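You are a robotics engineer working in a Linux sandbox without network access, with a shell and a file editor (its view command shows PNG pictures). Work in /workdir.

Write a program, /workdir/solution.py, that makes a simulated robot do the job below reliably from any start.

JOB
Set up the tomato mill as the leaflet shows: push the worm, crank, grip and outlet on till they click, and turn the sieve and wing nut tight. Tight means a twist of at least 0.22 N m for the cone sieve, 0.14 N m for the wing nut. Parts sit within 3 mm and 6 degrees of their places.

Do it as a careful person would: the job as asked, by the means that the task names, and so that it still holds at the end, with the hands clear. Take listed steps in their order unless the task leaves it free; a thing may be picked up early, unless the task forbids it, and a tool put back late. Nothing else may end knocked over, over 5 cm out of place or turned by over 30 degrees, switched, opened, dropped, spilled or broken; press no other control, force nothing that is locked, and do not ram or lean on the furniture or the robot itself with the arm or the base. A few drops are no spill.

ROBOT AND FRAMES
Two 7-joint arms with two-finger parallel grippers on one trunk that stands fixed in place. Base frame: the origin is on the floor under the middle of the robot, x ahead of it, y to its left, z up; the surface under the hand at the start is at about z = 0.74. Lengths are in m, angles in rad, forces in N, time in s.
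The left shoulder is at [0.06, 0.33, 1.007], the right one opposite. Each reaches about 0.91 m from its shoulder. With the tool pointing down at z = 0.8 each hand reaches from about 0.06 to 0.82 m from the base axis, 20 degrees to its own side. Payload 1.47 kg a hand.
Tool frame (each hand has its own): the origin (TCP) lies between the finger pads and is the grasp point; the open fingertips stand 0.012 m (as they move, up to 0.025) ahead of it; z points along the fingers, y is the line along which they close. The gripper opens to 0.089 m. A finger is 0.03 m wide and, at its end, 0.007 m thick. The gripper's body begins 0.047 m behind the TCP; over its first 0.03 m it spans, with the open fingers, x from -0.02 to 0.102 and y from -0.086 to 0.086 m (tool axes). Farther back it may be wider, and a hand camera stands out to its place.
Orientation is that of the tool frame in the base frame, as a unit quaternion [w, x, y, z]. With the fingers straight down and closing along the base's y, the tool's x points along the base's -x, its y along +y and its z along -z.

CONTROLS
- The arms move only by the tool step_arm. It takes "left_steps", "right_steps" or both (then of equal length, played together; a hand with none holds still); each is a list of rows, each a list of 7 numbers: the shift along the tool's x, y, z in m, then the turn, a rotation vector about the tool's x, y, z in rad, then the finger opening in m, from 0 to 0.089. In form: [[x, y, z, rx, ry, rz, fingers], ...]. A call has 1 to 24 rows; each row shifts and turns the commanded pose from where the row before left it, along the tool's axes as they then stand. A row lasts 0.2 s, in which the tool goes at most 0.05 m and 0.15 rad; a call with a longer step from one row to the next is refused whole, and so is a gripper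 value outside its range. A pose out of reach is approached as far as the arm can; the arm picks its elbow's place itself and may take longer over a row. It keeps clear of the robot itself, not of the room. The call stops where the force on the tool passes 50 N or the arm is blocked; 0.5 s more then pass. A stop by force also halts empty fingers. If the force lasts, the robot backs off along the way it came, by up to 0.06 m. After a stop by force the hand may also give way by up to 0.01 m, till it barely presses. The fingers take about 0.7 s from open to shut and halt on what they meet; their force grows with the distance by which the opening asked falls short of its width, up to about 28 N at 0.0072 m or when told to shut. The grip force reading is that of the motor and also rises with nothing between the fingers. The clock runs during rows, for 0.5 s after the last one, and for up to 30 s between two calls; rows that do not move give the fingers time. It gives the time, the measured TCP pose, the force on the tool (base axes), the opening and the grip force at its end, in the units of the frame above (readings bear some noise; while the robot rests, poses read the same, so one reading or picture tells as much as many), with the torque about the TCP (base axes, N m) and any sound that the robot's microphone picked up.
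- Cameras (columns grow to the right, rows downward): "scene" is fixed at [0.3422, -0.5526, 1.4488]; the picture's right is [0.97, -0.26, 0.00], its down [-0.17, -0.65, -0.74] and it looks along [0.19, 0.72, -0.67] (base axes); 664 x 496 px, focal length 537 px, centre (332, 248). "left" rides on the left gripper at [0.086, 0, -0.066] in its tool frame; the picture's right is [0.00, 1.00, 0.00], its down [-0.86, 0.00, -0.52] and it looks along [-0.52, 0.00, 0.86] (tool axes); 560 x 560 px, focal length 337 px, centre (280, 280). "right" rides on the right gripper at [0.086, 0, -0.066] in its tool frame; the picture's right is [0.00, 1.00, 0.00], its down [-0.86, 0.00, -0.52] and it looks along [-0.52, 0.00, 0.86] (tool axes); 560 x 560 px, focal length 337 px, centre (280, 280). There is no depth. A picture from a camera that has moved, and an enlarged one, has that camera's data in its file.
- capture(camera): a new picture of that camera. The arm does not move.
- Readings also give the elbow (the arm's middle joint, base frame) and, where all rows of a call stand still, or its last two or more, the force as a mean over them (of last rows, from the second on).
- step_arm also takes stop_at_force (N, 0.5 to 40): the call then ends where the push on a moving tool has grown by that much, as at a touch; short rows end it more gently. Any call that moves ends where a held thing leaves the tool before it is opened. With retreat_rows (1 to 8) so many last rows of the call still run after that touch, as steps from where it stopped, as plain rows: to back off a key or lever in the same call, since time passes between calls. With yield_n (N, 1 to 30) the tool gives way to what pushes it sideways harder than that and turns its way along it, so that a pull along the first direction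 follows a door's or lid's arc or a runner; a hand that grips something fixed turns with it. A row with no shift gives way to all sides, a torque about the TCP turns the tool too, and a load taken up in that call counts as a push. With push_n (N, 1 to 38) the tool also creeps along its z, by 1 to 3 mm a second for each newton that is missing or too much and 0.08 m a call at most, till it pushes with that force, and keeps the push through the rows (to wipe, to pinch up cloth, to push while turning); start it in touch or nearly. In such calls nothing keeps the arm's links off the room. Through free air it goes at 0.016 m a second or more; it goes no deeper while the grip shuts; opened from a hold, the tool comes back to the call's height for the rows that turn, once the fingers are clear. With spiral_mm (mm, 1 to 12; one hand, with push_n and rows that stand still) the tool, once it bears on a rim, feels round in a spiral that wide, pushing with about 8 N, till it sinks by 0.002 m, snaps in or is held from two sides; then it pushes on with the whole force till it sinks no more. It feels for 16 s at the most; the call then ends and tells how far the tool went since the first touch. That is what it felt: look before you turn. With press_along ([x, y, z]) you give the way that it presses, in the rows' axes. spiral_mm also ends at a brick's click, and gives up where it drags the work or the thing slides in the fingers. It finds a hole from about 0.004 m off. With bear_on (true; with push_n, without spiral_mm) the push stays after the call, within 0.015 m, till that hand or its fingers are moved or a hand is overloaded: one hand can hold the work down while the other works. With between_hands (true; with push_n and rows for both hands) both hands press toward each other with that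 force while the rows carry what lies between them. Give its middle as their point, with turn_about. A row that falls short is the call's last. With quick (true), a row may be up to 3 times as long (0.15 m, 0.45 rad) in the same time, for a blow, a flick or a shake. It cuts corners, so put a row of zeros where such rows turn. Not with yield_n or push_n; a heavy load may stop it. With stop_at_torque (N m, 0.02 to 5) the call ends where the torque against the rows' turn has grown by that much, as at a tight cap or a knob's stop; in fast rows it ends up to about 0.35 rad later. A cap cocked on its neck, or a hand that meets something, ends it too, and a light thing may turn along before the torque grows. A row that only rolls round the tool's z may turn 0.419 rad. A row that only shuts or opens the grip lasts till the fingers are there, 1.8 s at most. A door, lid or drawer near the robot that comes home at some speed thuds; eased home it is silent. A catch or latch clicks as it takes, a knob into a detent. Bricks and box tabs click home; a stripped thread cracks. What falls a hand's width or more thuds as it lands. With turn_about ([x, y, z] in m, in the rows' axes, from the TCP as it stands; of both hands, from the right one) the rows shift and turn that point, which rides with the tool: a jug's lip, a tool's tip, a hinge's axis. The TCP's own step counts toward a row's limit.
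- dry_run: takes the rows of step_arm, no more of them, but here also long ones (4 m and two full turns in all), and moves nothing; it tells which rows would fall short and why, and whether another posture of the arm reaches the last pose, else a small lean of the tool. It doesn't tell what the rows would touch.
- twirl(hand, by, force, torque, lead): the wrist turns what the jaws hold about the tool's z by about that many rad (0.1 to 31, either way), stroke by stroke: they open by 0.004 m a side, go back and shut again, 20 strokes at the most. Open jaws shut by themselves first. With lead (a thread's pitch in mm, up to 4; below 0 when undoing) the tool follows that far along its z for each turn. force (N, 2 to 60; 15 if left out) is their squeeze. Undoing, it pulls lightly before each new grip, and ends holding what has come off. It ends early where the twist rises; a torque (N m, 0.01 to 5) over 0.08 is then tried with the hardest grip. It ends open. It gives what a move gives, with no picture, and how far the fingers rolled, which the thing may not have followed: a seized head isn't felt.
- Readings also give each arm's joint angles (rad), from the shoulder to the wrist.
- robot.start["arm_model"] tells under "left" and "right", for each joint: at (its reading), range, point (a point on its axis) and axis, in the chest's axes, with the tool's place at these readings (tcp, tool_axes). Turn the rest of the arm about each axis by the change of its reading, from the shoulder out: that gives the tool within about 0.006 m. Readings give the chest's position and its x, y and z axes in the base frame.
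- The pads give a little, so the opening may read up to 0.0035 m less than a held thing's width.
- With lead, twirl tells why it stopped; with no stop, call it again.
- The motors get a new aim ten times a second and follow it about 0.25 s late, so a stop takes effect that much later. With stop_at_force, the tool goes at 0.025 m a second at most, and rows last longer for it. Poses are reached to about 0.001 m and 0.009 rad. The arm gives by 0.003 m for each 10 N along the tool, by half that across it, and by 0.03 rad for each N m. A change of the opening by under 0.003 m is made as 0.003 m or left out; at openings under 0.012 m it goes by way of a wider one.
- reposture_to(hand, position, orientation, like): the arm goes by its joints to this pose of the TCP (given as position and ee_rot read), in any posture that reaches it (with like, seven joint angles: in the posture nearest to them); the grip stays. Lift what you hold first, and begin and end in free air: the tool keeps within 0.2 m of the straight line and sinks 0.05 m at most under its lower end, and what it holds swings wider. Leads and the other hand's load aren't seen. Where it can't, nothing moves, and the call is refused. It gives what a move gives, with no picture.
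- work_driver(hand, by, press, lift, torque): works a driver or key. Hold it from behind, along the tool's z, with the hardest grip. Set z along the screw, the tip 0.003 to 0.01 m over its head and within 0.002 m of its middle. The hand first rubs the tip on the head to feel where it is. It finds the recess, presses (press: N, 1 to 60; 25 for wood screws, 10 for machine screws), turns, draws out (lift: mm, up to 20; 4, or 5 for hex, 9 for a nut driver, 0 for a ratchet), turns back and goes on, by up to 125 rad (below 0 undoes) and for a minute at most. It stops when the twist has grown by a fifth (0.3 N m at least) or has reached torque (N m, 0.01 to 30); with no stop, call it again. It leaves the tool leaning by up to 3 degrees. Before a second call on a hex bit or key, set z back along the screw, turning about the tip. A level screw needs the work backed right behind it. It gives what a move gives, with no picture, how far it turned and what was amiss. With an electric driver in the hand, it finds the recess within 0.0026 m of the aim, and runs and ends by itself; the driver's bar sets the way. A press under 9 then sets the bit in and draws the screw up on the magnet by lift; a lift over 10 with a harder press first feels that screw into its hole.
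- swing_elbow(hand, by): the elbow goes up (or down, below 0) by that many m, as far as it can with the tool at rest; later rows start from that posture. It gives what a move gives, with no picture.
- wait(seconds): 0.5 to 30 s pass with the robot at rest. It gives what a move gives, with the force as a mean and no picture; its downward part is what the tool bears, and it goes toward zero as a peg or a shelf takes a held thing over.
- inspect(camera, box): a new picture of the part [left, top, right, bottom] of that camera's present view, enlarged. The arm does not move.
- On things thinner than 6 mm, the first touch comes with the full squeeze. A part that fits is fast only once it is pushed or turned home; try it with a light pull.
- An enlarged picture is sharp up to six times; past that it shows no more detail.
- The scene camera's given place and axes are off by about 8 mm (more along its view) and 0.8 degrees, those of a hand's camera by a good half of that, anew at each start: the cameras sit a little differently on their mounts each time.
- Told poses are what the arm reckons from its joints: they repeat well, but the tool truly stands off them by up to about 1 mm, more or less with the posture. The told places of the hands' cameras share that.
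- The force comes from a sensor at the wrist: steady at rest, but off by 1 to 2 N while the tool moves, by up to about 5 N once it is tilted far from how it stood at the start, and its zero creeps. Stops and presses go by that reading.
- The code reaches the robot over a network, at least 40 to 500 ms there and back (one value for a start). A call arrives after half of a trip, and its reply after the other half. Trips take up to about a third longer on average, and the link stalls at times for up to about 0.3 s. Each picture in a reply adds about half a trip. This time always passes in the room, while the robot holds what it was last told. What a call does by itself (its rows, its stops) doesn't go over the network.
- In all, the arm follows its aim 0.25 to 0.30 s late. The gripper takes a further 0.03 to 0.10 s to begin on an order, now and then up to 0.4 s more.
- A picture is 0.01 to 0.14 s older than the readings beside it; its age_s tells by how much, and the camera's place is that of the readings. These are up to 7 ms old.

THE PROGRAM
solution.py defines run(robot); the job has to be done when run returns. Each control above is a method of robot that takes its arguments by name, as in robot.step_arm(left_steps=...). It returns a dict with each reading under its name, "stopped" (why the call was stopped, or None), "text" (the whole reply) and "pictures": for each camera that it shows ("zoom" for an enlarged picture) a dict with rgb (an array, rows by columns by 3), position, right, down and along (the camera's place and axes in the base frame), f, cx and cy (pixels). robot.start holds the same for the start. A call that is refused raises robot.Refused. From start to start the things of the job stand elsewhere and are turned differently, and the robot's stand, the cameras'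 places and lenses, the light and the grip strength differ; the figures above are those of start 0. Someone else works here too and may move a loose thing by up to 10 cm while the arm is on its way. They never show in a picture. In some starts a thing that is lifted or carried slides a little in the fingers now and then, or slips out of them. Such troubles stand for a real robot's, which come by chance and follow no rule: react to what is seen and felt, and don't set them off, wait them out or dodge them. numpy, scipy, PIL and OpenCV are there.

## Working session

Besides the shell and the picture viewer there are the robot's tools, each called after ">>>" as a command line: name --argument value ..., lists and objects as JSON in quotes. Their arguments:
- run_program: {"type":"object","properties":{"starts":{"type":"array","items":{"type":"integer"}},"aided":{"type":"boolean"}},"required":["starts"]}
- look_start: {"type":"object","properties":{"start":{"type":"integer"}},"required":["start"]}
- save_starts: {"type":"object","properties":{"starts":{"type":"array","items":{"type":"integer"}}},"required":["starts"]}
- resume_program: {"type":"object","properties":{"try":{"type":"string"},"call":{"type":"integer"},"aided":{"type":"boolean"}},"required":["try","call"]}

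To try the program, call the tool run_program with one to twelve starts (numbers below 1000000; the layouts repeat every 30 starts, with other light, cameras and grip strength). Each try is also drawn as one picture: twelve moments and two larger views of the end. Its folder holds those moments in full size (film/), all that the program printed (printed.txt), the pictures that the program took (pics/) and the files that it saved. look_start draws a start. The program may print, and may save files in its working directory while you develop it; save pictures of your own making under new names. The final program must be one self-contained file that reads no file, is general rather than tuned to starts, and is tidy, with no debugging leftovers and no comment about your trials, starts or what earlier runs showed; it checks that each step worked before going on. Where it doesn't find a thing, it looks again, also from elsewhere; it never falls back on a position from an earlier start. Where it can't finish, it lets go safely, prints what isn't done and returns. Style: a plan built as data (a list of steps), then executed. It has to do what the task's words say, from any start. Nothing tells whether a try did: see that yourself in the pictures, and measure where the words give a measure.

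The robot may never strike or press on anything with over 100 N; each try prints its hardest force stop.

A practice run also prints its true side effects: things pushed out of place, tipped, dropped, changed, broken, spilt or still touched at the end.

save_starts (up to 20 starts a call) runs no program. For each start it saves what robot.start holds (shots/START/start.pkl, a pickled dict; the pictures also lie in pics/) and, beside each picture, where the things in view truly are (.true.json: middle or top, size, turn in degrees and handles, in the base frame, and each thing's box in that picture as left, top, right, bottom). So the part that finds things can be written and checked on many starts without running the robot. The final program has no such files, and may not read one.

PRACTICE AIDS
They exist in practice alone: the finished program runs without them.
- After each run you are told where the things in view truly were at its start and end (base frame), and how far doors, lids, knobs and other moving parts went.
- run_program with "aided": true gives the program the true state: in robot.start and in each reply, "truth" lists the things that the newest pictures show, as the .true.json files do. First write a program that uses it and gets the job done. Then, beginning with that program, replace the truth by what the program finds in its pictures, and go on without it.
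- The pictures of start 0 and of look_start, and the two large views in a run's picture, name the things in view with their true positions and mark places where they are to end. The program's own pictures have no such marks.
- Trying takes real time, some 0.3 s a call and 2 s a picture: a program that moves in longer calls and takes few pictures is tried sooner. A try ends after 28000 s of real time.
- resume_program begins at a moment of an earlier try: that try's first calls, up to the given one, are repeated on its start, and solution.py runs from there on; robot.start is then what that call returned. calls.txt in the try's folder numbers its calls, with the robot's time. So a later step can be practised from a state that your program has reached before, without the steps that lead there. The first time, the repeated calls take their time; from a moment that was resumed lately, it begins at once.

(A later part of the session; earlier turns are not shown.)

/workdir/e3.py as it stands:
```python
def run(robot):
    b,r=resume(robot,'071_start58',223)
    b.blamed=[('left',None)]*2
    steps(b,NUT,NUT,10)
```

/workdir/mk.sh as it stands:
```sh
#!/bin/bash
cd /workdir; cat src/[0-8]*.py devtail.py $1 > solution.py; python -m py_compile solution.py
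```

```bash
cd /workdir && cat src/40_chain.py src/42_body.py src/44_room.py src/85_plan.py src/90_run.py
```

```text
# ---------------------------------------------------------------- kinematics

class Chain:
    """One arm's kinematics, worked out for many postures at a time."""

    def __init__(self, model, chest):
        self.zero = np.array(model["at"])
        self.low, self.high = np.array(model["range"]).T
        self.points = apply(chest, model["point"])
        self.axes = unit(model["axis"]) @ chest[:3, :3].T
        self.tool = chest @ aimed(model["tcp"], model["tool_axes"][2], model["tool_axes"][0])
        self.cross = np.array([np.cross(np.eye(3), axis) for axis in self.axes])

    def links(self, q):
        """How each link has moved from the model's posture: postures by 7 by 4 by 4."""
        angle = (np.atleast_2d(q) - self.zero)[:, :, None, None]
        R = np.eye(3) + np.sin(angle) * self.cross + (1 - np.cos(angle)) * (self.cross @ self.cross)
        T = np.zeros(R.shape[:2] + (4, 4))
        T[..., :3, :3], T[..., 3, 3] = R, 1
        T[..., :3, 3] = self.points - (R @ self.points[:, :, None])[..., 0]
        for joint in range(1, 7):
            T[:, joint] = T[:, joint - 1] @ T[:, joint]
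        return T

    def tcp(self, q):
        return self.links(q)[:, 6] @ self.tool

    def jacobian(self, q):
        T = self.links(q)
        tool = T[:, 6] @ self.tool
        axes = (T[..., :3, :3] @ self.axes[:, :, None])[..., 0]
        points = (T[..., :3, :3] @ self.points[:, :, None])[..., 0] + T[..., :3, 3]
        columns = np.concatenate([np.cross(axes, tool[:, None, :3, 3] - points), 0.3 * axes], 2)
        return tool, columns.transpose(0, 2, 1)

    def solve(self, goal, q, rounds):
        """Draws postures toward their goals with the least motion; tells which got there."""
        q = np.array(np.atleast_2d(q), float)
        for left in range(rounds, -1, -1):
            tool, J = self.jacobian(q)
            spin = np.cross(tool[:, :3, :3], goal[..., :3, :3], axis=-2).sum(-1) / 2
            error = np.concatenate([goal[..., :3, 3] - tool[:, :3, 3], 0.3 * spin], 1)
            size = np.linalg.norm(error, axis=1)
            if not left or (size < 1e-5).all():
                return q, (size < 5e-4) & ((tool * goal)[:, :3, :3].sum((1, 2)) > 2)
            damping = (1e-6 + 0.05 * size ** 2)[:, None, None] * np.eye(6)
            Jt = J.transpose(0, 2, 1)
            step = (Jt @ np.linalg.solve(J @ Jt + damping, error[..., None]))[..., 0]
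            q += step / np.maximum(1, np.abs(step).max(1, keepdims=True) / 0.6)

    def slack(self, q):
        """How far the postures are from the nearest end of a joint's range."""
        return np.minimum(q - self.low, self.high - q).min(-1)


# The left arm as strings of balls: link, then (x, y, z, radius) in mm from the shoulder with all joints
# at zero. The right arm is its mirror image.
ARM_BALLS = (
    (0, ((0, 0, -220, 56), (0, 0, 0, 56))),
    (1, ((0, -70, 0, 52), (0, -92, 85, 40), (0, -5, 185, 52))),
    (2, ((0, 0, 205, 50), (52, 0, 293, 54))),
    (3, ((52, 40, 293, 48), (52, 88, 293, 48), (-25, 90, 370, 44), (-25, 0, 385, 46), (-25, 0, 470, 43))),
    (4, ((-25, 8, 490, 42), (-25, 88, 560, 30), (-25, 78, 635, 42))),
    (5, ((-25, 40, 635, 42), (-25, 0, 635, 44), (-101, 0, 632, 48), (-101, 0, 725, 39))),
)
WRIST = (0, 0, -0.26, 0.06)     # one ball round it, in the tool's frame
TRUNK = (-0.11, 0), 0.06        # the upright column that the robot keeps its arms out of, and its radius


def beads(knots):
    """Balls in m, strung closely through the given (x, y, z, radius) knots in mm."""
    knots = np.array(knots, float)
    runs = [np.linspace(a, b, int(np.linalg.norm((b - a)[:3]) / min(a[3], b[3])) + 1, endpoint=False)
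            for a, b in zip(knots, knots[1:])]
    return np.concatenate(runs + [knots[-1:]]) * MM


@functools.lru_cache(maxsize=None)
def hand_balls(gap):
    """The gripper at an opening, with its camera, as balls in the tool's frame."""
    y, z = gap / 2 / MM, fingertip(gap) / MM
    knee = np.interp(gap, (0, 0.04, OPEN), (45, 62, 80)), np.interp(gap, (0, 0.04, OPEN), (-46, -52, -70))
    strings = [((33, 0, -115, 7), (81, 0, -83, 7)), ((86, 0, -82, 21),)]
    for s in (1, -1):
        strings += [((x, s * (y + 3.5), z - 4, 4.2), (x, s * (y + 3.5), z - 38, 4.2)) for x in (-12, 12)]
        strings += [((-8, s * (y + 3.5), z - 4, 4), (8, s * (y + 3.5), z - 4, 4)),
                    ((0, s * (y + 7.5), z - 15, 7.5), (0, s * (y + 7.5), z - 40, 7.5)),
                    ((-7, s * (y + 12), z - 48, 10), (7, s * (y + 12), z - 48, 10)),
                    ((-12, s * (y + 11), z - 67, 9), (12, s * (y + 11), z - 67, 9)),
                    ((0, s * (y + 14), z - 52, 11), (0, s * knee[0], knee[1], 11), (0, s * 40, -90, 11)),
                    ((0, s * 32, -67, 24), (0, s * 24, -100, 32), (0, s * 16, -135, 36)),
                    ((0, s * 10, -67, 23),), ((0, s * 42, -160, 14),),
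                    ((-40, s * 9, -89, 15), (-40, s * 9, -107, 15))]
    return np.concatenate([beads(knots) for knots in strings])


def spread_out(T, points):
    """The points carried by each of many poses."""
    return points @ np.swapaxes(T[..., :3, :3], -1, -2) + T[..., None, :3, 3]


def crowding(clearance, ample):
    """The cost of a clearance: none when it is ample, endless when nothing is left of it."""
    return np.where(clearance > 0, np.maximum(1 - clearance / ample, 0) ** 2, np.inf)


def wrapped(angles):
    return (angles + np.pi) % (2 * np.pi) - np.pi


def forwardness(q):
    """From 2 for a shoulder that faces ahead to -2 for one that reaches the same place from behind."""
    return np.cos(q[..., 0]) + np.cos(q[..., 2])


def turned_over(q):
    """The postures that put the links in the same places, with the shoulder the other way round."""
    return np.concatenate([wrapped(q[..., :3] * (1, -1, 1) + (np.pi, 0, np.pi)), q[..., 3:]], -1)


class Arm(Chain):
    """An arm with its bulk, and a stock of postures over the counter from which to solve for others."""

    def __init__(self, hand, model, chest):
        super().__init__(model, chest)
        mirror = (1, 1 if hand == "left" else -1, 1)
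        upright = self.links(np.zeros(7))[0]
        balls = [(link, apply(inverse(upright[link]), self.points[0] + ball[:3] * mirror), ball[3])
                 for link, knots in ARM_BALLS for ball in beads(knots)]
        self.outer = slice(sum(link == 0 for link, _, _ in balls) + 1, len(balls))
        balls += [(6, apply(self.tool, ball[:3]), ball[3]) for ball in hand_balls(OPEN) if ball[3] > 0.02]
        self.link, self.centres, self.radii = (np.array(column) for column in zip(*balls))
        self.pairs = np.nonzero(self.link[:, None] + 3 <= self.link)
        q = np.random.default_rng(0).uniform((-2.6, -1.7, -2.6, 0.3, -2.4, -0.6, 0), (2.6, 1.7, 2.6, 2.9, 2.4, 2.8, 0),
                                             (60000, 7))
        tool = in_batches(self.tcp, q, 3000)
        x, y, z = tool[:, :3, 3].T
        useful = (x > 0.1) & (abs(y) < 0.8) & (z > TABLE - 0.05) & (z < TABLE + 0.5) & (tool[:, 2, 2] < 0.3)
        self.stock, self.stock_tools = q[useful], tool[useful]
        self.index = cKDTree(self.key(self.stock_tools))

    @staticmethod
    def key(tool):
        return np.concatenate([tool[:, :3, 3] - 0.2 * tool[:, :3, 2], 0.25 * tool[:, :3, 2]], 1)

    def postures(self, goals, each=12):
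        """Postures that reach the goals, and the number of the goal for each."""
        near = self.index.query(self.key(goals), each)[1].ravel()
        goal = np.repeat(np.arange(len(goals)), each)
        q, tool = self.stock[near], self.stock_tools[near]
        roll = np.arctan2(*[(tool[:, :3, k] * goals[goal, :3, 0]).sum(1) for k in (1, 0)])
        q[:, 6] = roll * np.sign(self.axes[6] @ self.tool[:3, 2])
        q, reached = self.solve(goals[goal], q, 8)
        q[:, ::2] = wrapped(q[:, ::2])
        q = np.where(forwardness(q)[:, None] < 0, turned_over(q), q)
        good = reached & (self.slack(q) > 0.1)
        return q[good], goal[good]

    def bulk(self, q):
        """The centres of the arm's balls in each posture."""
        T = self.links(q)[:, self.link]
        return (T[..., :3, :3] @ self.centres[:, :, None])[..., 0] + T[..., :3, 3]

    def clearance(self, q, room):
        """How far each posture's links are from the room and from each other."""
        centres = self.bulk(q)
        first, second = self.pairs
        own = np.linalg.norm(centres[:, first] - centres[:, second], axis=2) - self.radii[first] - self.radii[second]
        trunk = np.linalg.norm(centres[..., :2] - TRUNK[0], axis=2) - self.radii - TRUNK[1]
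        outside = room.clearance(centres[:, self.outer], self.radii[self.outer]) - 0.005
        return np.c_[own, trunk, outside].min(1)

    def strain(self, q):
        """The cost of postures near a joint's end or near a stretched or folded arm."""
        J = self.jacobian(q)[1]
        agility = np.sqrt(np.maximum(np.linalg.eigvalsh(J @ J.transpose(0, 2, 1))[:, 0], 0))
        return crowding(self.slack(q) - 0.1, 0.35) + 2 * crowding(agility - 0.03, 0.06)


# ---------------------------------------------------------------- keeping clear

# What stands round the bolted mill, as boxes in mm in its frame.
SURROUNDINGS = MM * np.array([
    [(-2000, 480, -900), (2000, 900, 2000)],    # side wall
    [(390, -2000, -900), (900, 2000, 2000)],    # back wall
    [(-130, -350, -130), (100, -250, -105)],    # foot of the stave rack
    [(-121, -328, -130), (75, -260, -12)],      # its staves
    [(-260, -900, -130), (-160, -234, -95)],    # small parts of the grape press
    [(-125, -900, -130), (140, -410, -30)],     # its tray
    [(-30, -600, -130), (60, -500, 200)],       # its spindle
    [(115, -900, -130), (330, -290, 140)],      # its leaflet
])
WORKTOP = MM * np.array([(-305, -240), (200, 470)])
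FAR = 0.04


def bounds(points):
    return np.float32([points.min(0), points.max(0)])


class Room:
    """What one arm must keep clear of: counter, surroundings, things as (shape, pose), and balls."""

    def __init__(self, mill, floor, things, balls=()):
        self.mill, self.floor, self.balls = mill, floor, balls
        self.boxes = np.float32(SURROUNDINGS + mill[:3, 3])
        self.things = [(shape, inverse(T), bounds(apply(T, shape.corners))) for shape, T in things]

    def clearance(self, centres, radii, counter=True):
        """The least clearance in each row of balls, up to FAR. Large balls stand for rougher shapes."""
        radii = np.broadcast_to(np.float32(radii + 0.2 * np.maximum(radii - 0.008, 0)), centres.shape[:-1]).ravel()
        points = centres.reshape(-1, 3)
        columns = np.ascontiguousarray(points.T, np.float32)
        free = np.minimum(columns[2] - radii - (self.floor if counter else 0), FAR)

        def outside(box):
            return np.sqrt(sum(np.maximum(np.maximum(low - column, column - high), 0) ** 2
                               for column, low, high in zip(columns, *box))) - radii

        for box in self.boxes:
            free = np.minimum(free, outside(box))
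        for shape, to_shape, box in self.things:
            near = np.flatnonzero(outside(box) < free)
            free[near] = np.minimum(free[near], shape.distance(apply(to_shape, points[near])) - radii[near])
        if len(self.balls):
            near = np.flatnonzero(outside(bounds(self.balls[:, :3])) - 0.08 < free)
            distance = (cdist(points[near], self.balls[:, :3]) - self.balls[:, 3]).min(1)
            free[near] = np.minimum(free[near], distance - radii[near] - 0.015)
        return free.reshape(centres.shape[:-1]).min(-1, initial=FAR)

    def apart_from_things(self, balls):
        return min((shape.distance(apply(to_shape, balls[:, :3])) - balls[:, 3]).min()
                   for shape, to_shape, _ in self.things)

    def around(self, poses, balls, counter=True):
        """The clearance of balls carried by each pose."""
        return in_batches(lambda T: self.clearance(spread_out(T, balls[:, :3]), balls[:, 3], counter), poses, 80)


def follow(arm, room, ways, now):
    """For each way (a row of tool poses) the cost of the best posture in which to begin it, and that posture."""
    costs, best = np.full(len(ways), np.inf), np.zeros((len(ways), 7))
    if not len(ways):
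        return costs, best
    first, way = arm.postures(ways[:, 0])
    habit = 0.03 * ((first - now) ** 2) @ (0.5, 1, 0.5, 1, 1, 1, 0.3) + 0.02 * first ** 2 @ (1, 3, 1, 0, 2, 0, 0)
    q, worst = first, np.zeros(len(first))
    for k in range(ways.shape[1]):
        q, reached = arm.solve(ways[way, k], q, 4)
        clearance = in_batches(lambda batch: arm.clearance(batch, room), q, 500)
        worst = np.maximum(worst, arm.strain(q) + 2 * crowding(clearance, 0.035))
        alive = reached & np.isfinite(worst)
        first, way, habit, q, worst = (values[alive] for values in (first, way, habit, q, worst))
    order = np.argsort(-(habit + worst))
    costs[way[order]], best[way[order]] = (habit + worst)[order], first[order]
    return costs, best


def shortest(lengths):
    """The length and the nodes of the shortest path from node 0 to node 1."""
    reached, before = dijkstra(lengths, indices=1, return_predecessors=True)
    path = [0]
    while before[path[-1]] >= 0:
        path.append(before[path[-1]])
    return reached[0], path


def route(arm, room, start, goal, balls, laden, rng):
    """Postures through which the joints can go straight from start to goal; None if there are none.

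    The balls ride with the tool. A laden hand stays low and over the counter where it can.
    """
    ends = np.array([start, goal])
    end_tools = arm.tcp(ends)

    def clearance(q):
        return np.stack([arm.clearance(q, room) + 0.01, room.around(arm.tcp(q), balls)], 1)

    at_ends = np.minimum(clearance(ends) - 0.001, 0.7 * clearance(ends))

    def free(q):
        away = np.linalg.norm(q[:, None] - ends, axis=2)[..., None]
        return (clearance(q) > np.minimum(ample, (at_ends + ample * np.maximum(away - 0.1, 0)).min(1))).all(1)

    def toll(q):
        x, _, z = (arm.tcp(q)[:, :3, 3] - room.mill[:3, 3]).T
        risk = 20 * np.maximum(WORKTOP[0, 0] + 0.05 - x, 0) + 6 * np.maximum(z - 0.05, 0)
        return np.mean(risk if laden else 6 * np.maximum(0.05 - z, 0))

    def search(nodes, neighbours):
        """The best path found over the nodes. Only the legs of paths that promise most are tried."""
        nodes = np.concatenate([ends, nodes])
        lengths = np.linalg.norm((nodes[:, None] - nodes) * (0.7, 1, 0.7, 1, 0.7, 0.7, 0.3), axis=2) + 0.3
        far = np.argsort(np.argsort(lengths)) > neighbours
        lengths[far & far.T] = np.inf
        proven = np.full_like(lengths, np.inf)
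        for tried in range(2 * len(nodes) + 30):
            hope, path = shortest(lengths)
            cost, safe_path = shortest(proven)
            if cost <= hope * (1.001 + (tried / 50) ** 2):
                break
            a, b = next(leg for leg in zip(path, path[1:]) if not np.isfinite(proven[leg]))
            q = np.linspace(nodes[a], nodes[b], int(lengths[a, b] / 0.04))[1:-1]
            clear = free(q[::5]).all() and free(q).all()
            length = lengths[a, b] * (1 + toll(q)) if clear else np.inf
            lengths[a, b] = lengths[b, a] = proven[a, b] = proven[b, a] = length
        return nodes[safe_path[1:]] if np.isfinite(cost) else None

    exits = np.repeat(ends, 3, 0)
    outward = unit([way for tool in end_tools for way in (Z, -tool[:3, 2], Z - X)])
    for _ in range(5):
        tools = arm.tcp(exits[-6:])
        tools[:, :3, 3] += 0.055 * outward
        exits = np.concatenate([exits, arm.solve(tools, exits[-6:], 4)[0]])
    for count, neighbours, ample in ((40, 100, 0.02), (150, 10, 0.015), (400, 10, 0.01), (800, 12, 0.005)):
        base = rng.choice([0, 1, 0.5, 0.3, 0.7], count, p=[0.3, 0.3, 0.2, 0.1, 0.1])[:, None] * (goal - start) + start
        size = rng.uniform(0.2, min(1 + count / 150, 2.5), (count, 1))
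        tools = arm.tcp(base)
        tools[:, :3, 3] += size * (rng.normal((-0.03, 0, 0.1), 0.07, (count, 3)) - 0.05 * tools[:, :3, 2])
        nodes = arm.solve(tools, base, 6)[0] + size * rng.normal(0, 0.07 + count / 8000, (count, 7))
        nodes = np.concatenate([exits[6:], nodes])
        path = search(nodes[(arm.slack(nodes) > 0.15) & np.isfinite(arm.strain(nodes)) & free(nodes)], neighbours)
        if path is not None:
            shorter = search(path[:-1], len(path)) if len(path) > 2 else None
            return path if shorter is None else shorter
    return None


# ---------------------------------------------------------------- the plan

TRIES = 12


@dataclass
class Step:
    words: str
    actions: tuple      # methods of the Fitter; each raises a Setback if it did not work
    part: Part = None


PLAN = [
    Step("find the mill and its parts", ("find_mill", "survey")),
    Step("push the worm in till it clicks", ("put_on", "lead_on", "click", "check"), WORM),
    Step("slide the bush on the shaft", ("put_on", "true_up", "check"), BUSH),
    Step("push the crank on till it clicks", ("put_on", "true_up", "click", "check"), CRANK),
    Step("turn the wing nut tight", ("put_on", "tighten", "check"), NUT),
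    Step("push the grip on till it clicks", ("put_on", "click", "check"), GRIP),
    Step("turn the sieve tight", ("put_on", "tighten", "check"), SIEVE),
    Step("push the outlet on till it clicks", ("put_on", "click", "check"), OUTLET),
    Step("set the hopper in the throat", ("put_on", "true_up", "check"), HOPPER),
    Step("stand the pusher in the hopper", ("put_on", "true_up", "check"), PUSHER),
    Step("set the cup under the outlet", ("put_on", "true_up", "check"), CUP),
    Step("set the dish under the sieve", ("put_on", "true_up", "check"), DISH),
    Step("see that the cup is still in its place", ("put_on", "true_up", "check"), CUP),
]
LAST = Step("take the hands clear", ("withdraw",))


def carry_out(fitter, step):
    """Goes through a step's actions, and takes them up again after a setback; tells whether it is done."""
    done, arguments = 0, [step.part] if step.part else []
    for attempt in range(TRIES):
        try:
            if attempt and step.part:
                fitter.take_stock(step.part)
                done *= step.part in fitter.mounted and done < len(step.actions) - 1
            for action in step.actions[done:]:
                getattr(fitter, action)(*arguments)
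                done += 1
            return True
        except (Setback, ArithmeticError, LookupError, ValueError) as setback:
            print(f"{step.words}: {setback}")
    return False


def run(robot):
    fitter = Fitter(Rig(robot))
    undone = list(itertools.dropwhile(lambda step: carry_out(fitter, step), PLAN))
    if fitter.mill is not None and not carry_out(fitter, LAST):
        undone.append(LAST)
    print("Not done: " + "; ".join(step.words for step in undone) if undone else "The tomato mill is set up.")
```

```bash
cd /workdir && cat src/80_fit.py
```

```text
# ---------------------------------------------------------------- fitting parts

STROKE = np.radians(60)     # how far the hand turns a threaded part at a time
HARDEST_PUSH = 32
TIGHT_ENOUGH = 1.4          # times the twist that is asked
LIKELY_ROLLS = {NUT: np.arange(12) * np.pi / 12, CRANK: np.arange(-3, 4) * 0.06, WORM: np.arange(8) * np.pi / 4}


def roll_of(T):
    return np.arctan2(T[1, 0], T[0, 0])


class Fitter(Carrier):
    """Puts parts on the mill, makes them fast and checks them."""

    def seat_of(self, part):
        if part is GRIP:
            return self.poses[CRANK] @ inverse(CRANK.seat) @ GRIP.seat
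        return self.mill @ part.seat

    def berths(self, part):
        """Where the grasp that carries the part may leave it."""
        seat, short = self.seat_of(part), 0.056 if part is WORM else part.proud
        turns, costs = spins(part), 0.0
        if part in (CRANK, NUT):
            angles = np.radians(degrees(-90, 90) if part is CRANK else np.r_[degrees(45, 70, 5), degrees(225, 250, 5)])
            turns, costs = np.array([turn(Z * angle) for angle in angles]), 0.2 * np.abs(angles) * (part is CRANK)
        return Berths(seat @ shift(z=short) @ turns, costs, seat[:3, 2] * (part.travel + AHEAD - short))

    def put_on(self, part):
        """Fetches the part and leads it on to the mill, or to its place on the counter."""
        if part in self.mounted:
            return
        rig, berths = self.rig, self.berths(part)
        hand = self.holder(part) or self.fetch(part, berths)
        for _ in range(2):
            place = self.line_up(hand, berths)
            if place is None:
                break
            outside, outward, rig.clicked = rig.tool(hand), place[:3, 2], False
            if self.slide(hand, place, -outward, 0.002 if part.travel else SAG, part.travel > 0, part is not WORM):
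                self.mounted.append(part)
                return
            depth = (outside - rig.tool(hand))[:3, 3] @ outward
            rig.glide(hand, pose(outward * (depth + AHEAD)) @ rig.tool(hand), pace=0.004, yield_n=3)
        self.put_down(hand)
        raise Setback(f"the {part.name} would not go on as it sat in the fingers")

    def release(self, part):
        """Lets go of a part that is on the mill, and sees where it has come to rest."""
        hand = self.holder(part)
        if hand:
            self.let_go(hand)
            if part is CRANK:
                self.rig.call("wait", seconds=5)
        self.see_on_mill(part)

    def match(self, view, part, guess):
        """How well a picture shows a mounted part near a guess, or farther off its seat, and its pose."""
        spread = np.r_[np.full(3, 0.0015), 0.02 + 0.15 * np.abs(guess[:3, 2]) * (part.sides > 0 or part is WORM)]
        best = 0.0, guess
        for out in np.arange(0, part.travel * (part is not WORM) + MM, 0.005):
            if out > 0.008 and best[0] > PLAIN:
                break
            for roll in LIKELY_ROLLS.get(part, [0]):
                T, support = settle([view], part.shape, guess @ shift(z=out) @ turn(Z * roll),
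                                    spread if part.travel else freedom(part, guess), (3, 2, 1, 0.6),
                                    self.things(part), 900 if part is WORM else 300)
                score = support + 0.1 * (part is WORM) - min(15 * apart(T, guess)[0], 0.06)
                best = max(best, (score, T), key=by_score)
        return best

    def well_placed(self, hand, part, T):
        """Whether a hand's camera happens to stand where it can measure a part at T."""
        camera = (self.rig.tool(hand) @ CAMERA)[:3, 3]
        if not part.travel:
            return camera[2] > TABLE + 0.14 and self.in_sight(hand, part, T) > 0.5
        return part is not CRANK and abs(unit(apply(T, part.shape.middle) - camera) @ T[:3, 2]) < 0.85

    def see_on_mill(self, part, from_elsewhere=False):
        """Measures a part that should be on the mill, from several places if need be."""
        rig, seat = self.rig, self.seat_of(part)
        last = inverse(seat) @ self.poses[part]
        height, roll = max(last[2, 3], 0) * (part.travel > 0), 0 if part is CRANK else roll_of(last)
        guess = seat @ shift(z=0 if from_elsewhere else height) @ turn(Z * roll)
        middle, best = apply(guess, part.shape.middle), (0.0, guess)
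        hand = min(HANDS, key=lambda hand: np.linalg.norm(rig.tool(hand)[:3, 3] - middle))
        sides = [(230, 255), (180, 205)] if part is CRANK else [(150, 180, 210), (120, 240)]
        if from_elsewhere:
            sides.reverse()
        elif self.well_placed(hand, part, guess):
            sides.insert(0, ())
        for azimuths in sides:
            if azimuths:
                self.look_from(hand, viewpoints(middle, 0.22, azimuths, (30, 45) if part.travel else (45, 55)))
            if self.in_sight(hand, part, guess) > 0.2:
                view = rig.picture(hand, middle, part.shape.radius + 0.015) or rig.picture(hand)
                best = max(best, self.match(view, part, guess), key=by_score)
            if best[0] > PLAIN:
                break
        self.poses[part] = best[1]
        if best[0] < PLAIN - 0.13:
            self.mounted.remove(part)
            del self.poses[part]
            raise Setback(f"the {part.name} is not where it was put")

    def misturn(self, part):
        """How far a part is turned about its axis from how it should be, where that matters."""
        roll = roll_of(inverse(self.seat_of(part)) @ self.poses[part])
        return wrapped(roll * part.sides) / part.sides if part in (CRANK, DISH) else 0.0

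    def misfit(self, part):
        """How far a part is from its seat: sideways, along its axis, and by what angle."""
        off = inverse(self.seat_of(part)) @ self.poses[part]
        x, y, z = apply(off, Z * part.shape.middle) - Z * part.shape.middle
        return np.hypot(x, y), z, max(abs(self.misturn(part)), angle_of(off[:3, 2], Z))

    def lead_on(self, part):
        """Takes a new hold of a part that is on the mill, and leads it to its seat."""
        self.release(part)
        rig, seat = self.rig, self.seat_of(part) @ shift(z=part.proud)
        off = inverse(seat) @ self.poses[part]
        place = seat @ turn(Z * (roll_of(off) - self.misturn(part)))
        moves = backed(HOVER, 0) + drawn(-seat[:3, 2], off[2, 3])
        way, = self.make_room(part, lambda without: [
            self.best_way(LEADING[part], self.lying(part), moves, (part, *without))])
        if not np.isfinite(way.cost):
            raise Setback(f"no hand can get at the {part.name}")
        self.begin(way)
        self.seize(part, way)
        if part is not CRANK:   # the camera sees only its hub, which tells nothing of how it is turned
            self.look_at_load(way.hand)
        rig.glide(way.hand, place @ shift(z=off[2, 3]) @ inverse(self.held[way.hand][1]),
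                  pace=0.002, spin=0.02, stop_at_force=12)
        if part.travel and not self.slide(way.hand, place, -seat[:3, 2], 0.005 if part is WORM else 0.002):
            raise Setback(f"the {part.name} would not go on")

    def true_up(self, part):
        """Lets go of the part, and sets it right till it is turned as it should be and stands where it should."""
        self.release(part)
        for _ in range(3):
            sideways, along, _ = self.misfit(part)
            near = along < 2 * MM + 3 * part.proud if part.travel else sideways < 1.1 * MM
            if self.rig.clicked or near and abs(self.misturn(part)) < np.radians(1.2):
                break
            self.lead_on(part)
            self.release(part)

    def push_till_click(self, hand, direction):
        """Pushes harder by degrees till a click is heard or the hand slides on, then eases off."""
        rig, start = self.rig, self.rig.tool(hand)[:3, 3]
        for force in range(8, HARDEST_PUSH + 1, 4):
            if rig.clicked or (rig.tool(hand)[:3, 3] - start) @ direction > 0.009:
                break
            rig.push(hand, direction, force, 7, yield_n=2)
        rig.push(hand, direction, 1, 10, yield_n=2)

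    def click(self, part):
        """Pushes the part home with the hand that holds it, or else with the fingertips on its end."""
        rig, hand, outward = self.rig, self.holder(part), self.seat_of(part)[:3, 2]
        if hand:
            self.push_till_click(hand, -outward)
            self.let_go(hand)
        if not rig.clicked:
            self.see_on_mill(part)
            around = Berths(self.poses[part] @ spins(BUSH))
            way, = self.make_room(part, lambda without: [
                self.best_way(PRESSING[part], around, drawn(outward, 0.025, 0), (part, WORM, *without))])
            if not np.isfinite(way.cost):
                raise Setback(f"no hand can press on the {part.name}")
            self.begin(way)
            rig.arrive(way.hand, pose(outward * 0.018) @ way.tools[1])
            rig.glide(way.hand, pose(-outward * (self.misfit(part)[1] + 0.005)) @ way.tools[1],
                      pace=0.002, stop_at_force=5)
            self.push_till_click(way.hand, -outward)
            rig.glide(way.hand, pose(outward * 0.028) @ rig.tool(way.hand), pace=0.007)
        if not rig.clicked:
            raise Setback(f"the {part.name} did not click")
        self.poses[part] = self.poses[part] @ shift(z=-self.misfit(part)[1])

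    def turning_way(self, part, T, without):
        """The handiest way for a stroke on a threaded part at T.

        The fingers can't grip across the nut's wings, so after a stroke one of them flicks the near wing on.
        """
        rolls = np.radians(degrees(0, 355, 5))
        starts = Berths(np.array([T @ turn(Z * roll) for roll in rolls]), 2 * np.sin(rolls) ** 2 * (part is NUT))
        ways = []
        for grasp in TURNING[part]:
            moves = backed(HOVER) + screwed(T, *np.linspace(0, STROKE, 5))
            if part is NUT:
                moves += [(moves[-1][0], shift(0, -aside * grasp.tool[1, 1], -0.0185)) for aside in (0, 0.045, 0)]
            ways.append(self.best_way([grasp], starts, moves, (part, WORM, *without)))
        return min(ways, key=lambda way: way.cost)

    def tighten(self, part):
        """Turns the part down its thread, stroke by stroke, till it bears well over the twist that is asked."""
        self.release(part)
        if self.misfit(part)[1] > part.proud + 0.003:
            self.lead_on(part)
            self.release(part)
        rig, seat, flick = self.rig, self.seat_of(part), part is NUT
        T = seat @ shift(z=part.proud / 2) @ turn(Z * roll_of(inverse(seat) @ self.poses[part]))
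        forth = screwed(T, *np.linspace(0, STROKE, 5))
        way, = self.make_room(part, lambda without: [self.turning_way(part, T, without)])
        if not np.isfinite(way.cost):
            raise Setback(f"no hand can turn the {part.name}")
        hand, arc = way.hand, way.tools[1:6]
        self.begin(way)
        self.reach_in(hand, arc[0])
        due = int(part.turns * 2 * np.pi / (np.pi if flick else STROKE))
        held_fast, posture = 0, rig.joints(hand)
        for stroke in range(2 * due + 6):
            if rig.astray(hand, posture) > 0.03:    # the elbow creeps from stroke to stroke
                rig.glide(hand, way.tools[0])
                self.begin(way)
                self.reach_in(hand, arc[0])
                posture = rig.joints(hand)
            rig.grip(hand, 0)
            ahead = staged(rig.tool(hand), forth[1:])
            stopped = rig.glide(hand, *ahead, spin=0.09 if stroke < due - 1 else 0.022,
                                stop_at_torque=2 * part.twist + 0.08, **rig.bearing(hand, -T[:3, 2], 3))["stopped"]
            borne, turned = rig.twisting(hand, T), apart(rig.tool(hand), arc[0])[1]
            across_wings = rig.gap(hand) > way.grasp.width + 0.012
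            rig.grip(hand, way.grasp.opening)
            tight = borne - rig.twisting(hand, T) > TIGHT_ENOUGH * part.twist or "torque" in str(stopped)
            if flick and not tight and not across_wings and turned > 0.9 * STROKE:
                rig.glide(hand, way.tools[6])
                rig.glide(hand, way.tools[7], pace=0.005, stop_at_force=12)
                rig.glide(hand, way.tools[8], arc[-1])
            rig.glide(hand, *arc[int(min(turned / STROKE, 0.99) * 4)::-1], spin=0.14)
            held_fast = held_fast + 1 if tight else 0
            if held_fast == 2:
                break
        rig.glide(hand, way.tools[0])
        self.poses[part] = seat
        if held_fast < 2:
            raise Setback(f"the {part.name} did not come tight")

    def in_place(self, part):
        sideways, along, angle = self.misfit(part)
        return np.hypot(sideways, along) < (2.5 if part.travel else 2) * MM and angle < np.radians(5)

    def check(self, part):
        """Lets go of the part and makes sure that it sits in its place."""
        self.release(part)
        if not self.in_place(part):
            self.see_on_mill(part, from_elsewhere=True)
        if not self.in_place(part):
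            sideways, along, angle = self.misfit(part)
            self.rig.clicked &= bool(along < 2 * MM)
            raise Setback(f"the {part.name} is {np.hypot(sideways, along) / MM:.1f} mm and "
                          f"{np.degrees(angle):.0f} degrees off its place")
        seat = self.seat_of(part)
        self.poses[part] = seat @ turn(Z * roll_of(inverse(seat) @ self.poses[part]))
        self.blamed.clear()

    def take_stock(self, part):
        """After a setback: makes sure where everything is, and sets down any load but this part on its first try."""
        again = self.latest in self.blamed[-1:]
        self.blamed.append(self.latest)
        for hand, (load, _) in list(self.held.items()):
            if self.rig.gap(hand) < 1.2 * MM or self.look_at_load(hand) < 0.25:
                self.let_go(hand)
                self.find_again(load)
            elif load not in self.mounted and (load is not part or again):
                self.put_down(hand)
        for each in PARTS:
            if each not in self.poses and not self.holder(each):
                self.search(each, self.taken_from.get(each, self.mill))
        if part is GRIP and not self.held:
            self.see_on_mill(CRANK, from_elsewhere=len(self.blamed) % 2 == 0)

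    def withdraw(self):
        """Lets go of everything, on the mill or on the counter, and takes both hands clear."""
        for hand in sorted(HANDS, key=lambda hand: self.rig.tool(hand)[2, 3]):
            if hand in self.held:
                part = self.held[hand][0]
                if part in self.mounted or self.rig.gap(hand) < 1.2 * MM:
                    self.let_go(hand)
                else:
                    self.put_down(hand)
            self.park(hand)

    def find_again(self, part):
        if part in self.mounted:
            self.see_on_mill(part)
        else:
            self.search(part, self.poses[part])
```

```bash
cd /workdir && cat src/70_carry.py
```

```text
# ---------------------------------------------------------------- laying out ways

HOVER = 0.06    # the hand comes to a part, and leaves it, straight over this distance
LIFT = 0.04
AHEAD = 0.012   # a part is lined up this far before it meets its place
PLAY = 0.045    # the angle by which a part may swivel as the fingers take it
SAG = 0.007     # a part that sags in the fingers may touch the counter this much too soon


def backed(*distances):
    """Moves of the tool against its z. A move is a pair: one in the room, then one in the tool's frame."""
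    return [(np.eye(4), shift(z=-distance)) for distance in distances]


def drawn(direction, *distances):
    return [(pose(direction * distance), np.eye(4)) for distance in distances]


def screwed(T, *angles):
    """Moves round the z axis of a pose, the way that tightens a thread."""
    return [(T @ turn(-Z * angle) @ inverse(T), np.eye(4)) for angle in angles]


TAKING = backed(HOVER, HOVER / 2, 0) + drawn(Z, LIFT / 2, LIFT)
PULLING = backed(HOVER, HOVER / 2, 0, HOVER)
NOTHING = np.zeros((0, 4))


def staged(tools, moves):
    return np.stack([outer @ tools @ inner for outer, inner in moves], -3)


@dataclass
class Berths:
    """Poses any one of which will do for a part, what each costs, and how far the part is led to it."""
    poses: np.ndarray
    costs: np.ndarray = 0.0
    run_up: np.ndarray = None


@dataclass
class Way:
    """Tool poses for one hand to go through, for a part at place, with the posture in which to begin."""
    cost: float = np.inf
    hand: str = None
    grasp: Grasp = None
    place: np.ndarray = None
    tools: np.ndarray = None
    posture: np.ndarray = None
    each: np.ndarray = np.inf   # what the way would cost with each of the berths that were on offer


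def total(ways):
    return sum(way.cost for way in ways)


def wake(part, place, run_up):
    """The balls through which a part passes on its way to a place; the crank swings when it is let go."""
    poses = [pose(run_up * share) @ place for share in (0, 0.5, 1)]
    if part is CRANK and abs(run_up[2]) < MM:
        poses += [aimed(place[:3, 3] - 0.005 * Y, place[:3, 2], (np.sin(angle), 0, -np.cos(angle)))
                  for angle in np.radians(degrees(-80, 80, 10))]
    return swept(np.array(poses), load_balls(part))


class Planner(Lookout):
    """Lays out ways for the hands, without moving them."""

    def rooms(self, hand, without):
        """The rooms that count for a way: firm things, things that could be pushed, and all of them."""
        firm = [(shape, T) for shape, T in self.things(*without, *self.loose()) if shape is not LEAFLET]
        light = [(shape, T) for shape, T in self.things(*without, *self.mounted) if shape not in (MILL, WORM_REST)]
        return self.room(firm), self.room(light), self.room(firm + light, other(hand), self.home(other(hand)))

    def lying(self, part):
        """The berths that stand for the part as it lies now."""
        T = self.poses[part]
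        if part is NUT and part not in self.mounted and abs(T[2, 2]) < 0.5:     # level fingers, however its wings lean
            T = T @ turn(Z * np.arctan2(-T[2, 0], T[2, 1]))
        return Berths(T @ spins(part))

    def way(self, hand, rooms, grasp, berths, moves, play=0.0):
        """The handiest way to lead a grasp through the moves, with its part in one of the berths."""
        (firm, light, whole), balls = rooms, hand_balls(grasp.opening).copy()
        balls[:, 3] += play * np.maximum(np.hypot(balls[:, 0], balls[:, 2] - 0.012) - 0.02, 0)
        tools = staged(berths.poses @ grasp.tool, moves)
        dislike = grasp.cost / 2 + sum(0.05 + 0.12 * (each is grasp) for name, each in self.blamed if name == hand)
        costs = np.where(tools[:, :, 2, 2].max(1) < 0.25, berths.costs + dislike, np.inf)
        free = np.isfinite(costs)
        costs[free] += 0.5 * crowding(firm.around(tools[free], balls).min(1) - 0.0005, 0.012)
        free = np.isfinite(costs)
        costs[free] += 2 * crowding(light.around(tools[free], balls, counter=False).min(1) - 0.003, 0.02)
        free = np.flatnonzero(np.isfinite(costs))
        reach, q = follow(self.rig.arms[hand], whole, tools[free], self.rig.joints(hand))
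        if not np.isfinite(reach).any():
            return Way()
        costs[free] += reach
        best = np.argmin(costs)
        return Way(costs[best], hand, grasp, berths.poses[best], tools[best], q[np.argmin(costs[free])], costs)

    def best_way(self, grasps, berths, moves, without):
        rooms = {hand: self.rooms(hand, without) for hand in HANDS}
        return min((self.way(hand, rooms[hand], grasp, berths, moves) for hand in HANDS for grasp in grasps),
                   key=lambda way: way.cost)

    def unblocked(self, part, berths, without):
        """The berths, with a cost added where loose parts stand in the part's own path."""
        room = self.room([(each.shape, self.poses[each]) for each in self.loose(*without)])
        paths = np.array([wake(part, place, berths.run_up) for place in berths.poses])
        clearance = room.clearance(paths[..., :3], paths[0, :, 3], counter=False)
        return Berths(berths.poses, berths.costs + 2 * crowding(clearance - 0.003, 0.015), berths.run_up)

    def placing(self, hand, rooms, grasp, berths, play=0.0):
        moves = drawn(berths.run_up, 1, 0.5) + backed(0, HOVER / 2, HOVER)
        return self.way(hand, rooms, grasp, berths, moves, play)

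    def handling(self, part, sources, berths, without=(), grasps=None):
        """The two handiest ways by which to take the part from one of the sources and put it in a berth."""
        best, each, without = (Way(), Way()), np.inf, (part, *without)
        berths = self.unblocked(part, berths, without)
        for hand in sorted(HANDS, reverse=bool(sources.poses[0, 1, 3] + berths.poses[0, 1, 3] < 0.1)):
            rooms = self.rooms(hand, without)
            for grasp in GRASPS[part] if grasps is None else grasps:
                put = self.placing(hand, rooms, grasp, berths, PLAY)
                if put.cost < total(best):
                    take = self.way(hand, rooms, grasp, sources, TAKING)
                    best, each = min(best, (take, put), key=total), np.minimum(each, take.each + put.cost)
        best[0].each = each
        return best

    def tugging(self, part, without=()):
        """The handiest way to pull a part out of a corner by a rough grasp."""
        T = self.poses[part]
        return self.best_way(tugs(part, T), Berths(T[None]), PULLING, (part, *without))

    def boxed_in(self, part):
        """The loose parts that would be hard to take up once this part is on the mill."""
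        def effort(each):
            return self.best_way(SHIFTING[each], self.lying(each), TAKING, self.loose()).cost

        mounted = part.shape, self.mill @ part.seat
        now = {each: effort(each) for each in self.loose(part)
               if self.room([mounted]).apart_from_things(load_balls(each, self.poses[each])) < 0.11}
        self.fixtures.append(mounted)
        harder = [each for each in now if effort(each) > max(0.9, now[each] + 0.4)]
        self.fixtures.pop()
        return sorted(harder, key=lambda each: self.poses[each][0, 3])

    def bulk_of(self, ways):
        """The balls through which hand and arm pass on the ways."""
        balls = []
        for way in ways:
            arm = self.rig.arms[way.hand]
            balls += [swept(way.tools, hand_balls(way.grasp.opening)), np.c_[arm.bulk(way.posture)[0], arm.radii]]
        return np.concatenate(balls)

    def free_spots(self, part, up, keep_clear=NOTHING):
        """Berths on the counter with room round them, away from the mill and from the given balls."""
        rest = resting(part, up)
        body = apply(rest, part.shape.corners)
        offsets = np.array(list(itertools.product(np.arange(-0.25, 0.11, 0.02), np.arange(-0.18, 0.41, 0.02))))
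        spots = offsets + self.mill[:2, 3]
        taken = np.concatenate([apply(T, shape.skin[::len(shape.skin) // 400 + 1]) for shape, T in self.things(part)])
        radius = np.linalg.norm(body[:, :2], axis=1).max()
        space = cKDTree(taken[:, :2]).query(spots)[0] - radius
        inside = np.minimum(offsets - WORKTOP[0], WORKTOP[1] - offsets).min(1) - radius
        low = keep_clear[keep_clear[:, 2] - keep_clear[:, 3] < body[:, 2].max() + 0.03]
        spared = (cdist(spots, low[:, :2]) - low[:, 3]).min(1, initial=1.0) - radius
        from_work = np.hypot(offsets[:, 0], offsets[:, 1] - np.clip(offsets[:, 1], -0.2, 0.22))
        costs = (2 * crowding(space - 0.012, 0.09) + crowding(inside - 0.015, 0.07) + 2 * crowding(spared - 0.01, 0.04)
                 + 4 * np.maximum(0.2 - from_work, 0) + 0.5 * np.linalg.norm(spots - (0.45, 0.1), axis=1))
        chosen = []
        for number in np.argsort(costs):
            if len(chosen) < 6 and all(np.linalg.norm(spots[number] - spots[k]) > 0.07 for k in chosen):
                chosen.append(number)
        poses = [shift(*spots[k]) @ turn(Z * yaw) @ rest for k in chosen for yaw in np.radians(degrees(0, 330, 30))]
        return Berths(np.array(poses), np.repeat(costs[chosen], 12), 2 * AHEAD * Z)


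# ---------------------------------------------------------------- picking and carrying

class Carrier(Planner):
    """Picks parts up, carries them and leads them to their places."""

    def holder(self, part):
        return next((hand for hand, (load, _) in self.held.items() if load is part), None)

    def make_room(self, part, lay_out, also=lambda ways: NOTHING):
        """The ways that lay_out gives, after loose parts that cramp them have been set aside."""
        ways, ease, movable = lay_out(()), 1 if len(self.blamed) < 2 else 0.3, self.loose(part)
        while movable and total(ways) > 1.3 * ease * len(ways):
            ideal = lay_out(movable)
            if not total(ideal) + 1.5 * ease < total(ways):
                break
            balls = np.concatenate([self.bulk_of(ideal), also(ideal)])
            distance, nearest = min(((self.room([(each.shape, self.poses[each])]).apart_from_things(balls), each)
                                     for each in movable), key=by_score)
            if distance > 0.025:
                break
            movable.remove(nearest)
            if self.clear_away(nearest, balls):
                ways = lay_out(())
        return ways

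    def set_aside(self, part, choices, worth=np.inf):
        """Moves a loose part to the handiest of several sets of spots, if that is worth it; tells whether it was."""
        options = [(self.handling(part, self.lying(part), spots, (), SHIFTING[part]), spots) for spots in choices]
        (take, put), spots = min(options, key=lambda option: total(option[0]))
        if not total((take, put)) < worth:
            return False
        self.pick(part, take)
        self.put_down(take.hand, spots)
        return True

    def clear_away(self, part, keep_clear=NOTHING):
        """Moves a loose part to a free spot as it rests, if need be by a rough grasp; tells whether it could."""
        T, up = self.poses[part], max(part.ups, key=lambda up: (self.lying(part).poses[:, 2, :3] @ unit(up)).max())
        if self.set_aside(part, [self.free_spots(part, up, keep_clear)]):
            return True
        way = self.tugging(part)
        if not np.isfinite(way.cost):
            return False
        self.pick(part, way)
        self.put_down(way.hand, self.free_spots(part, T[2, :3], keep_clear))
        return True

    def stopovers(self, part, berths):
        """For each way that the part can rest: free spots, at the cost of going on from there to the berths."""
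        choices = []
        for up in part.ups:
            spots = self.free_spots(part, up)
            take, _ = self.make_room(part, lambda without: self.handling(part, spots, berths, without))
            if choices and not np.isfinite(take.cost):
                take, _ = self.handling(part, spots, choices[-1], (), SHIFTING[part])
            looks = spots.poses[:, :3, 0 if part.sides else 2:].reshape(len(spots.poses), -1)
            onward = np.where(cdist(looks, looks) < 1e-4, take.each, np.inf).min(1)
            choices.append(Berths(spots.poses, onward + 0.3 * len(choices), spots.run_up))
        return choices

    def fetch(self, part, berths):
        """Takes the part up so that it can go to one of the berths, by way of free spots if need be."""
        for each in self.boxed_in(part) if part.travel else ():
            self.clear_away(each, wake(part, berths.poses[0], berths.run_up))
        for moved in range(5):
            take, put = self.make_room(part, lambda without: self.handling(part, self.lying(part), berths, without),
                                       lambda ways: wake(part, ways[1].place, berths.run_up))
            cost = total((take, put))
            if cost + 0.3 * len(self.blamed) > 4 and self.set_aside(part, self.stopovers(part, berths), cost):
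                continue
            if np.isfinite(cost):
                self.pick(part, take)
                return take.hand
            if moved:
                break
            self.make_room(part, lambda without: [self.tugging(part, without)])
            self.clear_away(part)
        self.search(part, self.poses[part])
        raise Setback(f"no hand can bring the {part.name} to its place")

    def begin(self, way):
        """Takes a hand to the first pose of a way, with the other one out of it."""
        rig, hand, opening, empty = self.rig, way.hand, way.grasp.opening, way.hand not in self.held
        self.park(other(hand))
        if empty:
            self.latest = hand, way.grasp
        if empty and rig.gap(hand) > opening + 0.003:
            rig.grip(hand, opening)
        self.travel(hand, way.posture, make_way=False)
        if empty and rig.gap(hand) < opening - 0.002:
            rig.grip(hand, opening)

    def reach_in(self, hand, tool):
        """Leads the open fingers straight to a pose; if they don't get there, they come back."""
        rig, outside = self.rig, self.rig.tool(hand)
        if not rig.glide(hand, tool @ shift(z=-0.8 * HOVER), tool, stop_at_force=5)["stopped"]:
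            rig.arrive(hand, tool, stop_at_force=4)
        if apart(rig.tool(hand), tool)[0] > 0.003:
            rig.glide(hand, outside)
            raise Setback(f"the {hand} fingers did not get where they should close")

    def seize(self, part, way):
        """Closes a hand on the part where it was last seen, which has to be about where the way leads."""
        rig, hand, T = self.rig, way.hand, self.poses[part]
        place = min([T, *self.lying(part).poses], key=lambda place: apart(place, way.place)[1])
        tool = place @ way.grasp.tool
        distance, angle = apart(tool, way.place @ way.grasp.tool)
        if distance > 0.01 or angle > 0.12:
            raise Setback(f"the {part.name} is not where the hand expected it")
        self.reach_in(hand, tool)
        rig.grip(hand, 0)
        if not 0.3 * way.grasp.width < rig.gap(hand) or abs(rig.gap(hand) - way.grasp.width) > way.grasp.doubt:
            rig.grip(hand, way.grasp.opening)
            rig.glide(hand, tool @ shift(z=-HOVER))
            raise Setback(f"the fingers did not close on the {part.name}")
        del self.poses[part]
        self.held[hand] = part, inverse(tool) @ T
        self.spun[part] = inverse(T) @ place

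    def pick(self, part, way):
        rig, hand, was = self.rig, way.hand, self.poses[part]
        self.begin(way)
        score, T = self.close_look(hand, part, was)
        if score < SURE - 0.1:
            self.search(part, was)
        if score < SURE - 0.1 or self.glance(hand) or self.glance(other(hand)):
            raise Setback("a part has been moved")
        self.poses[part] = T
        self.seize(part, way)
        self.taken_from[part] = self.load(hand)
        away = way.tools[-1] @ inverse(way.tools[2])
        if rig.glide(hand, away @ rig.tool(hand), pace=0.005, stop_at_force=8)["stopped"]:
            rig.give_way(hand)
        self.look_at_load(hand)

    def still_held(self, hand):
        """Makes sure that the load has not left the fingers."""
        if self.rig.gap(hand) < 1.2 * MM:
            raise Setback(f"the {self.held[hand][0].name} left the fingers")

    def look_at_load(self, hand):
        """Measures how the part sits in the fingers; gives the share of its edges that bear that out."""
        rig, (part, T) = self.rig, self.held[hand]
        view = rig.picture(hand, apply(rig.tool(hand) @ T, part.shape.middle), part.shape.radius + 0.008)
        view = view or rig.picture(hand)
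        self.still_held(hand)
        to_camera, pads = inverse(view.eye.mount), shift(z=fingertip(view.gap) - 0.012)

        def slipped(x):
            return pads @ twist(x) @ inverse(pads) @ T

        sight = Sight(view, part.shape, lambda x: to_camera @ slipped(x), view.cover(self.things()))
        down = unit(-rig.tool(hand)[2, :3] * (1, 0, 1))
        unturned, _ = fit([sight], (0.002, 0.0005, 0.002, 0.002, 0.002, 0.002), (2, 1.2))
        # Each guess: where to begin, how far the part may slide and swivel, the reaches, and a handicap.
        guesses = [(unturned, 0.002, 0.05, (0.8, 0.6, 0.6), 0.0), (np.zeros(6), 0.001, 0.05, (2, 1.2, 0.8, 0.6), 0.01)]
        guesses += [((*down * slip, 0, 0, 0), 0.006, 0.04, (3, 2, 1, 0.6), 0.06) for slip in (0.004, 0.008)]
        guesses += [((x, 0, z, 0, angle, 0), 0.006, 0.2, (5, 3, 2, 1, 0.6), 0.06)
                    for x, z, angle in itertools.product((0, -0.005, 0.005), (0, 0.005), (0, -0.2, 0.2))]
        best = -1.0, 0.0, unturned
        for start, slide, swivel, reaches, handicap in guesses:
            if swivel > 0.1 and best[0] > 0.58:
                break
            x, support = fit([sight], (slide, 0.0005, slide, 0.02, swivel, 0.02), reaches, start)
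            best = max(best, (support - handicap - 0.3 * abs(x[4]), support, x), key=by_score)
        self.held[hand] = part, slipped(best[2])
        return best[1]

    def load(self, hand):
        """The pose of the part that a hand holds."""
        return self.rig.tool(hand) @ self.held[hand][1]

    def line_up(self, hand, berths):
        """Carries the load to the run-up to one of the berths; gives that berth, or None if none can be reached."""
        rig = self.rig
        for allowed in (0.006, 0.006, 0.009, 0.012):
            part, T = self.held[hand]
            grasp = Grasp(inverse(T), rig.gap(hand), min(rig.gap(hand) + 0.012, OPEN))
            way = self.placing(hand, self.rooms(hand, ()), grasp, self.unblocked(part, berths, ()))
            if not np.isfinite(way.cost):
                break
            self.begin(way)
            self.look_at_load(hand)
            distance, angle = apart(inverse(T), inverse(self.held[hand][1]))
            if distance + 0.1 * angle < allowed:
                rig.arrive(hand, pose(berths.run_up - unit(berths.run_up) * AHEAD / 2) @ way.place
                           @ inverse(self.held[hand][1]))
                return way.place
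        return None

    def slide(self, hand, place, direction, slack, feel=True, bear=True):
        """Leads the load along a direction till it bears at most slack short of a place; tells if it got there."""
        rig = self.rig

        def left():
            return (place[:3, 3] - self.load(hand)[:3, 3]) @ direction

        def astray():
            return np.linalg.norm(np.cross(place[:3, 3] - self.load(hand)[:3, 3], direction)) > 0.0042

        for _ in range(5):
            rig.glide(hand, pose(direction * (left() + 0.001)) @ rig.tool(hand), pace=0.002, stop_at_force=4)
            self.still_held(hand)
            stuck_at = left()
            if bear or left() > slack:
                rig.push(hand, direction, *((5, 8) if feel else (2.5, 5)), yield_n=2 if feel else 6)
            if feel and left() > max(slack, stuck_at - 0.003):
                rig.push(hand, direction, 6, 2, spiral_mm=3)
            self.still_held(hand)
            if left() <= slack or astray():
                break
        if not bear and left() < 0:
            rig.glide(hand, pose(direction * left()) @ rig.tool(hand), pace=0.002, yield_n=2)
        return -0.006 < left() <= slack and not astray()

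    def let_go(self, hand, spare=0.012):
        """Opens the fingers and draws the hand straight back."""
        rig, part = self.rig, self.held[hand][0]
        self.poses[part] = self.load(hand)
        del self.held[hand]
        rig.grip(hand, rig.gap(hand) + spare)
        rig.glide(hand, rig.tool(hand) @ shift(z=-HOVER), pace=0.005, stop_at_force=15)

    def resting_berths(self, hand, spots):
        """The spots, with the load rolled so that the fingers lie level; if they need it, it may stay a little high."""
        part = self.held[hand][0]
        rolls = spins(part, 2) @ inverse(self.spun[part])
        poses, costs = np.concatenate(spots.poses[:, None] @ rolls), np.repeat(spots.costs, len(rolls))
        return Berths(np.concatenate([shift(z=height) @ poses for height in (0, 0.005, 0.012)]),
                      np.concatenate([costs, costs + 10, costs + 15]), spots.run_up)

    def put_down(self, hand, *choices):
        """Sets the load down in one of the given spots, else where it was taken from, else anywhere free."""
        part = self.held[hand][0]
        anywhere = (self.resting_berths(hand, self.free_spots(part, up)) for up in part.ups)
        back = Berths(self.taken_from[part][None], 0.0, LIFT * Z)
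        for berths in itertools.chain([self.resting_berths(hand, spots) for spots in choices], [back], anywhere):
            place = self.line_up(hand, berths)
            if place is not None:
                break
        else:
            raise Setback(f"there is no spot on which to set the {part.name}")
        if not self.slide(hand, place, -Z, SAG * np.clip(len(self.blamed), 1, 3), feel=False):
            self.rig.glide(hand, shift(z=LIFT) @ self.rig.tool(hand))
            raise Setback(f"the {part.name} did not come down on the counter")
        self.let_go(hand)
        score, T = self.close_look(hand, part, place)
        self.poses[part] = T
        if score < SURE - 0.1:
            self.search(part, place)
```

```bash
cd /workdir && ./mk.sh "x0.py e3.py"
```

```text
(no output)
```

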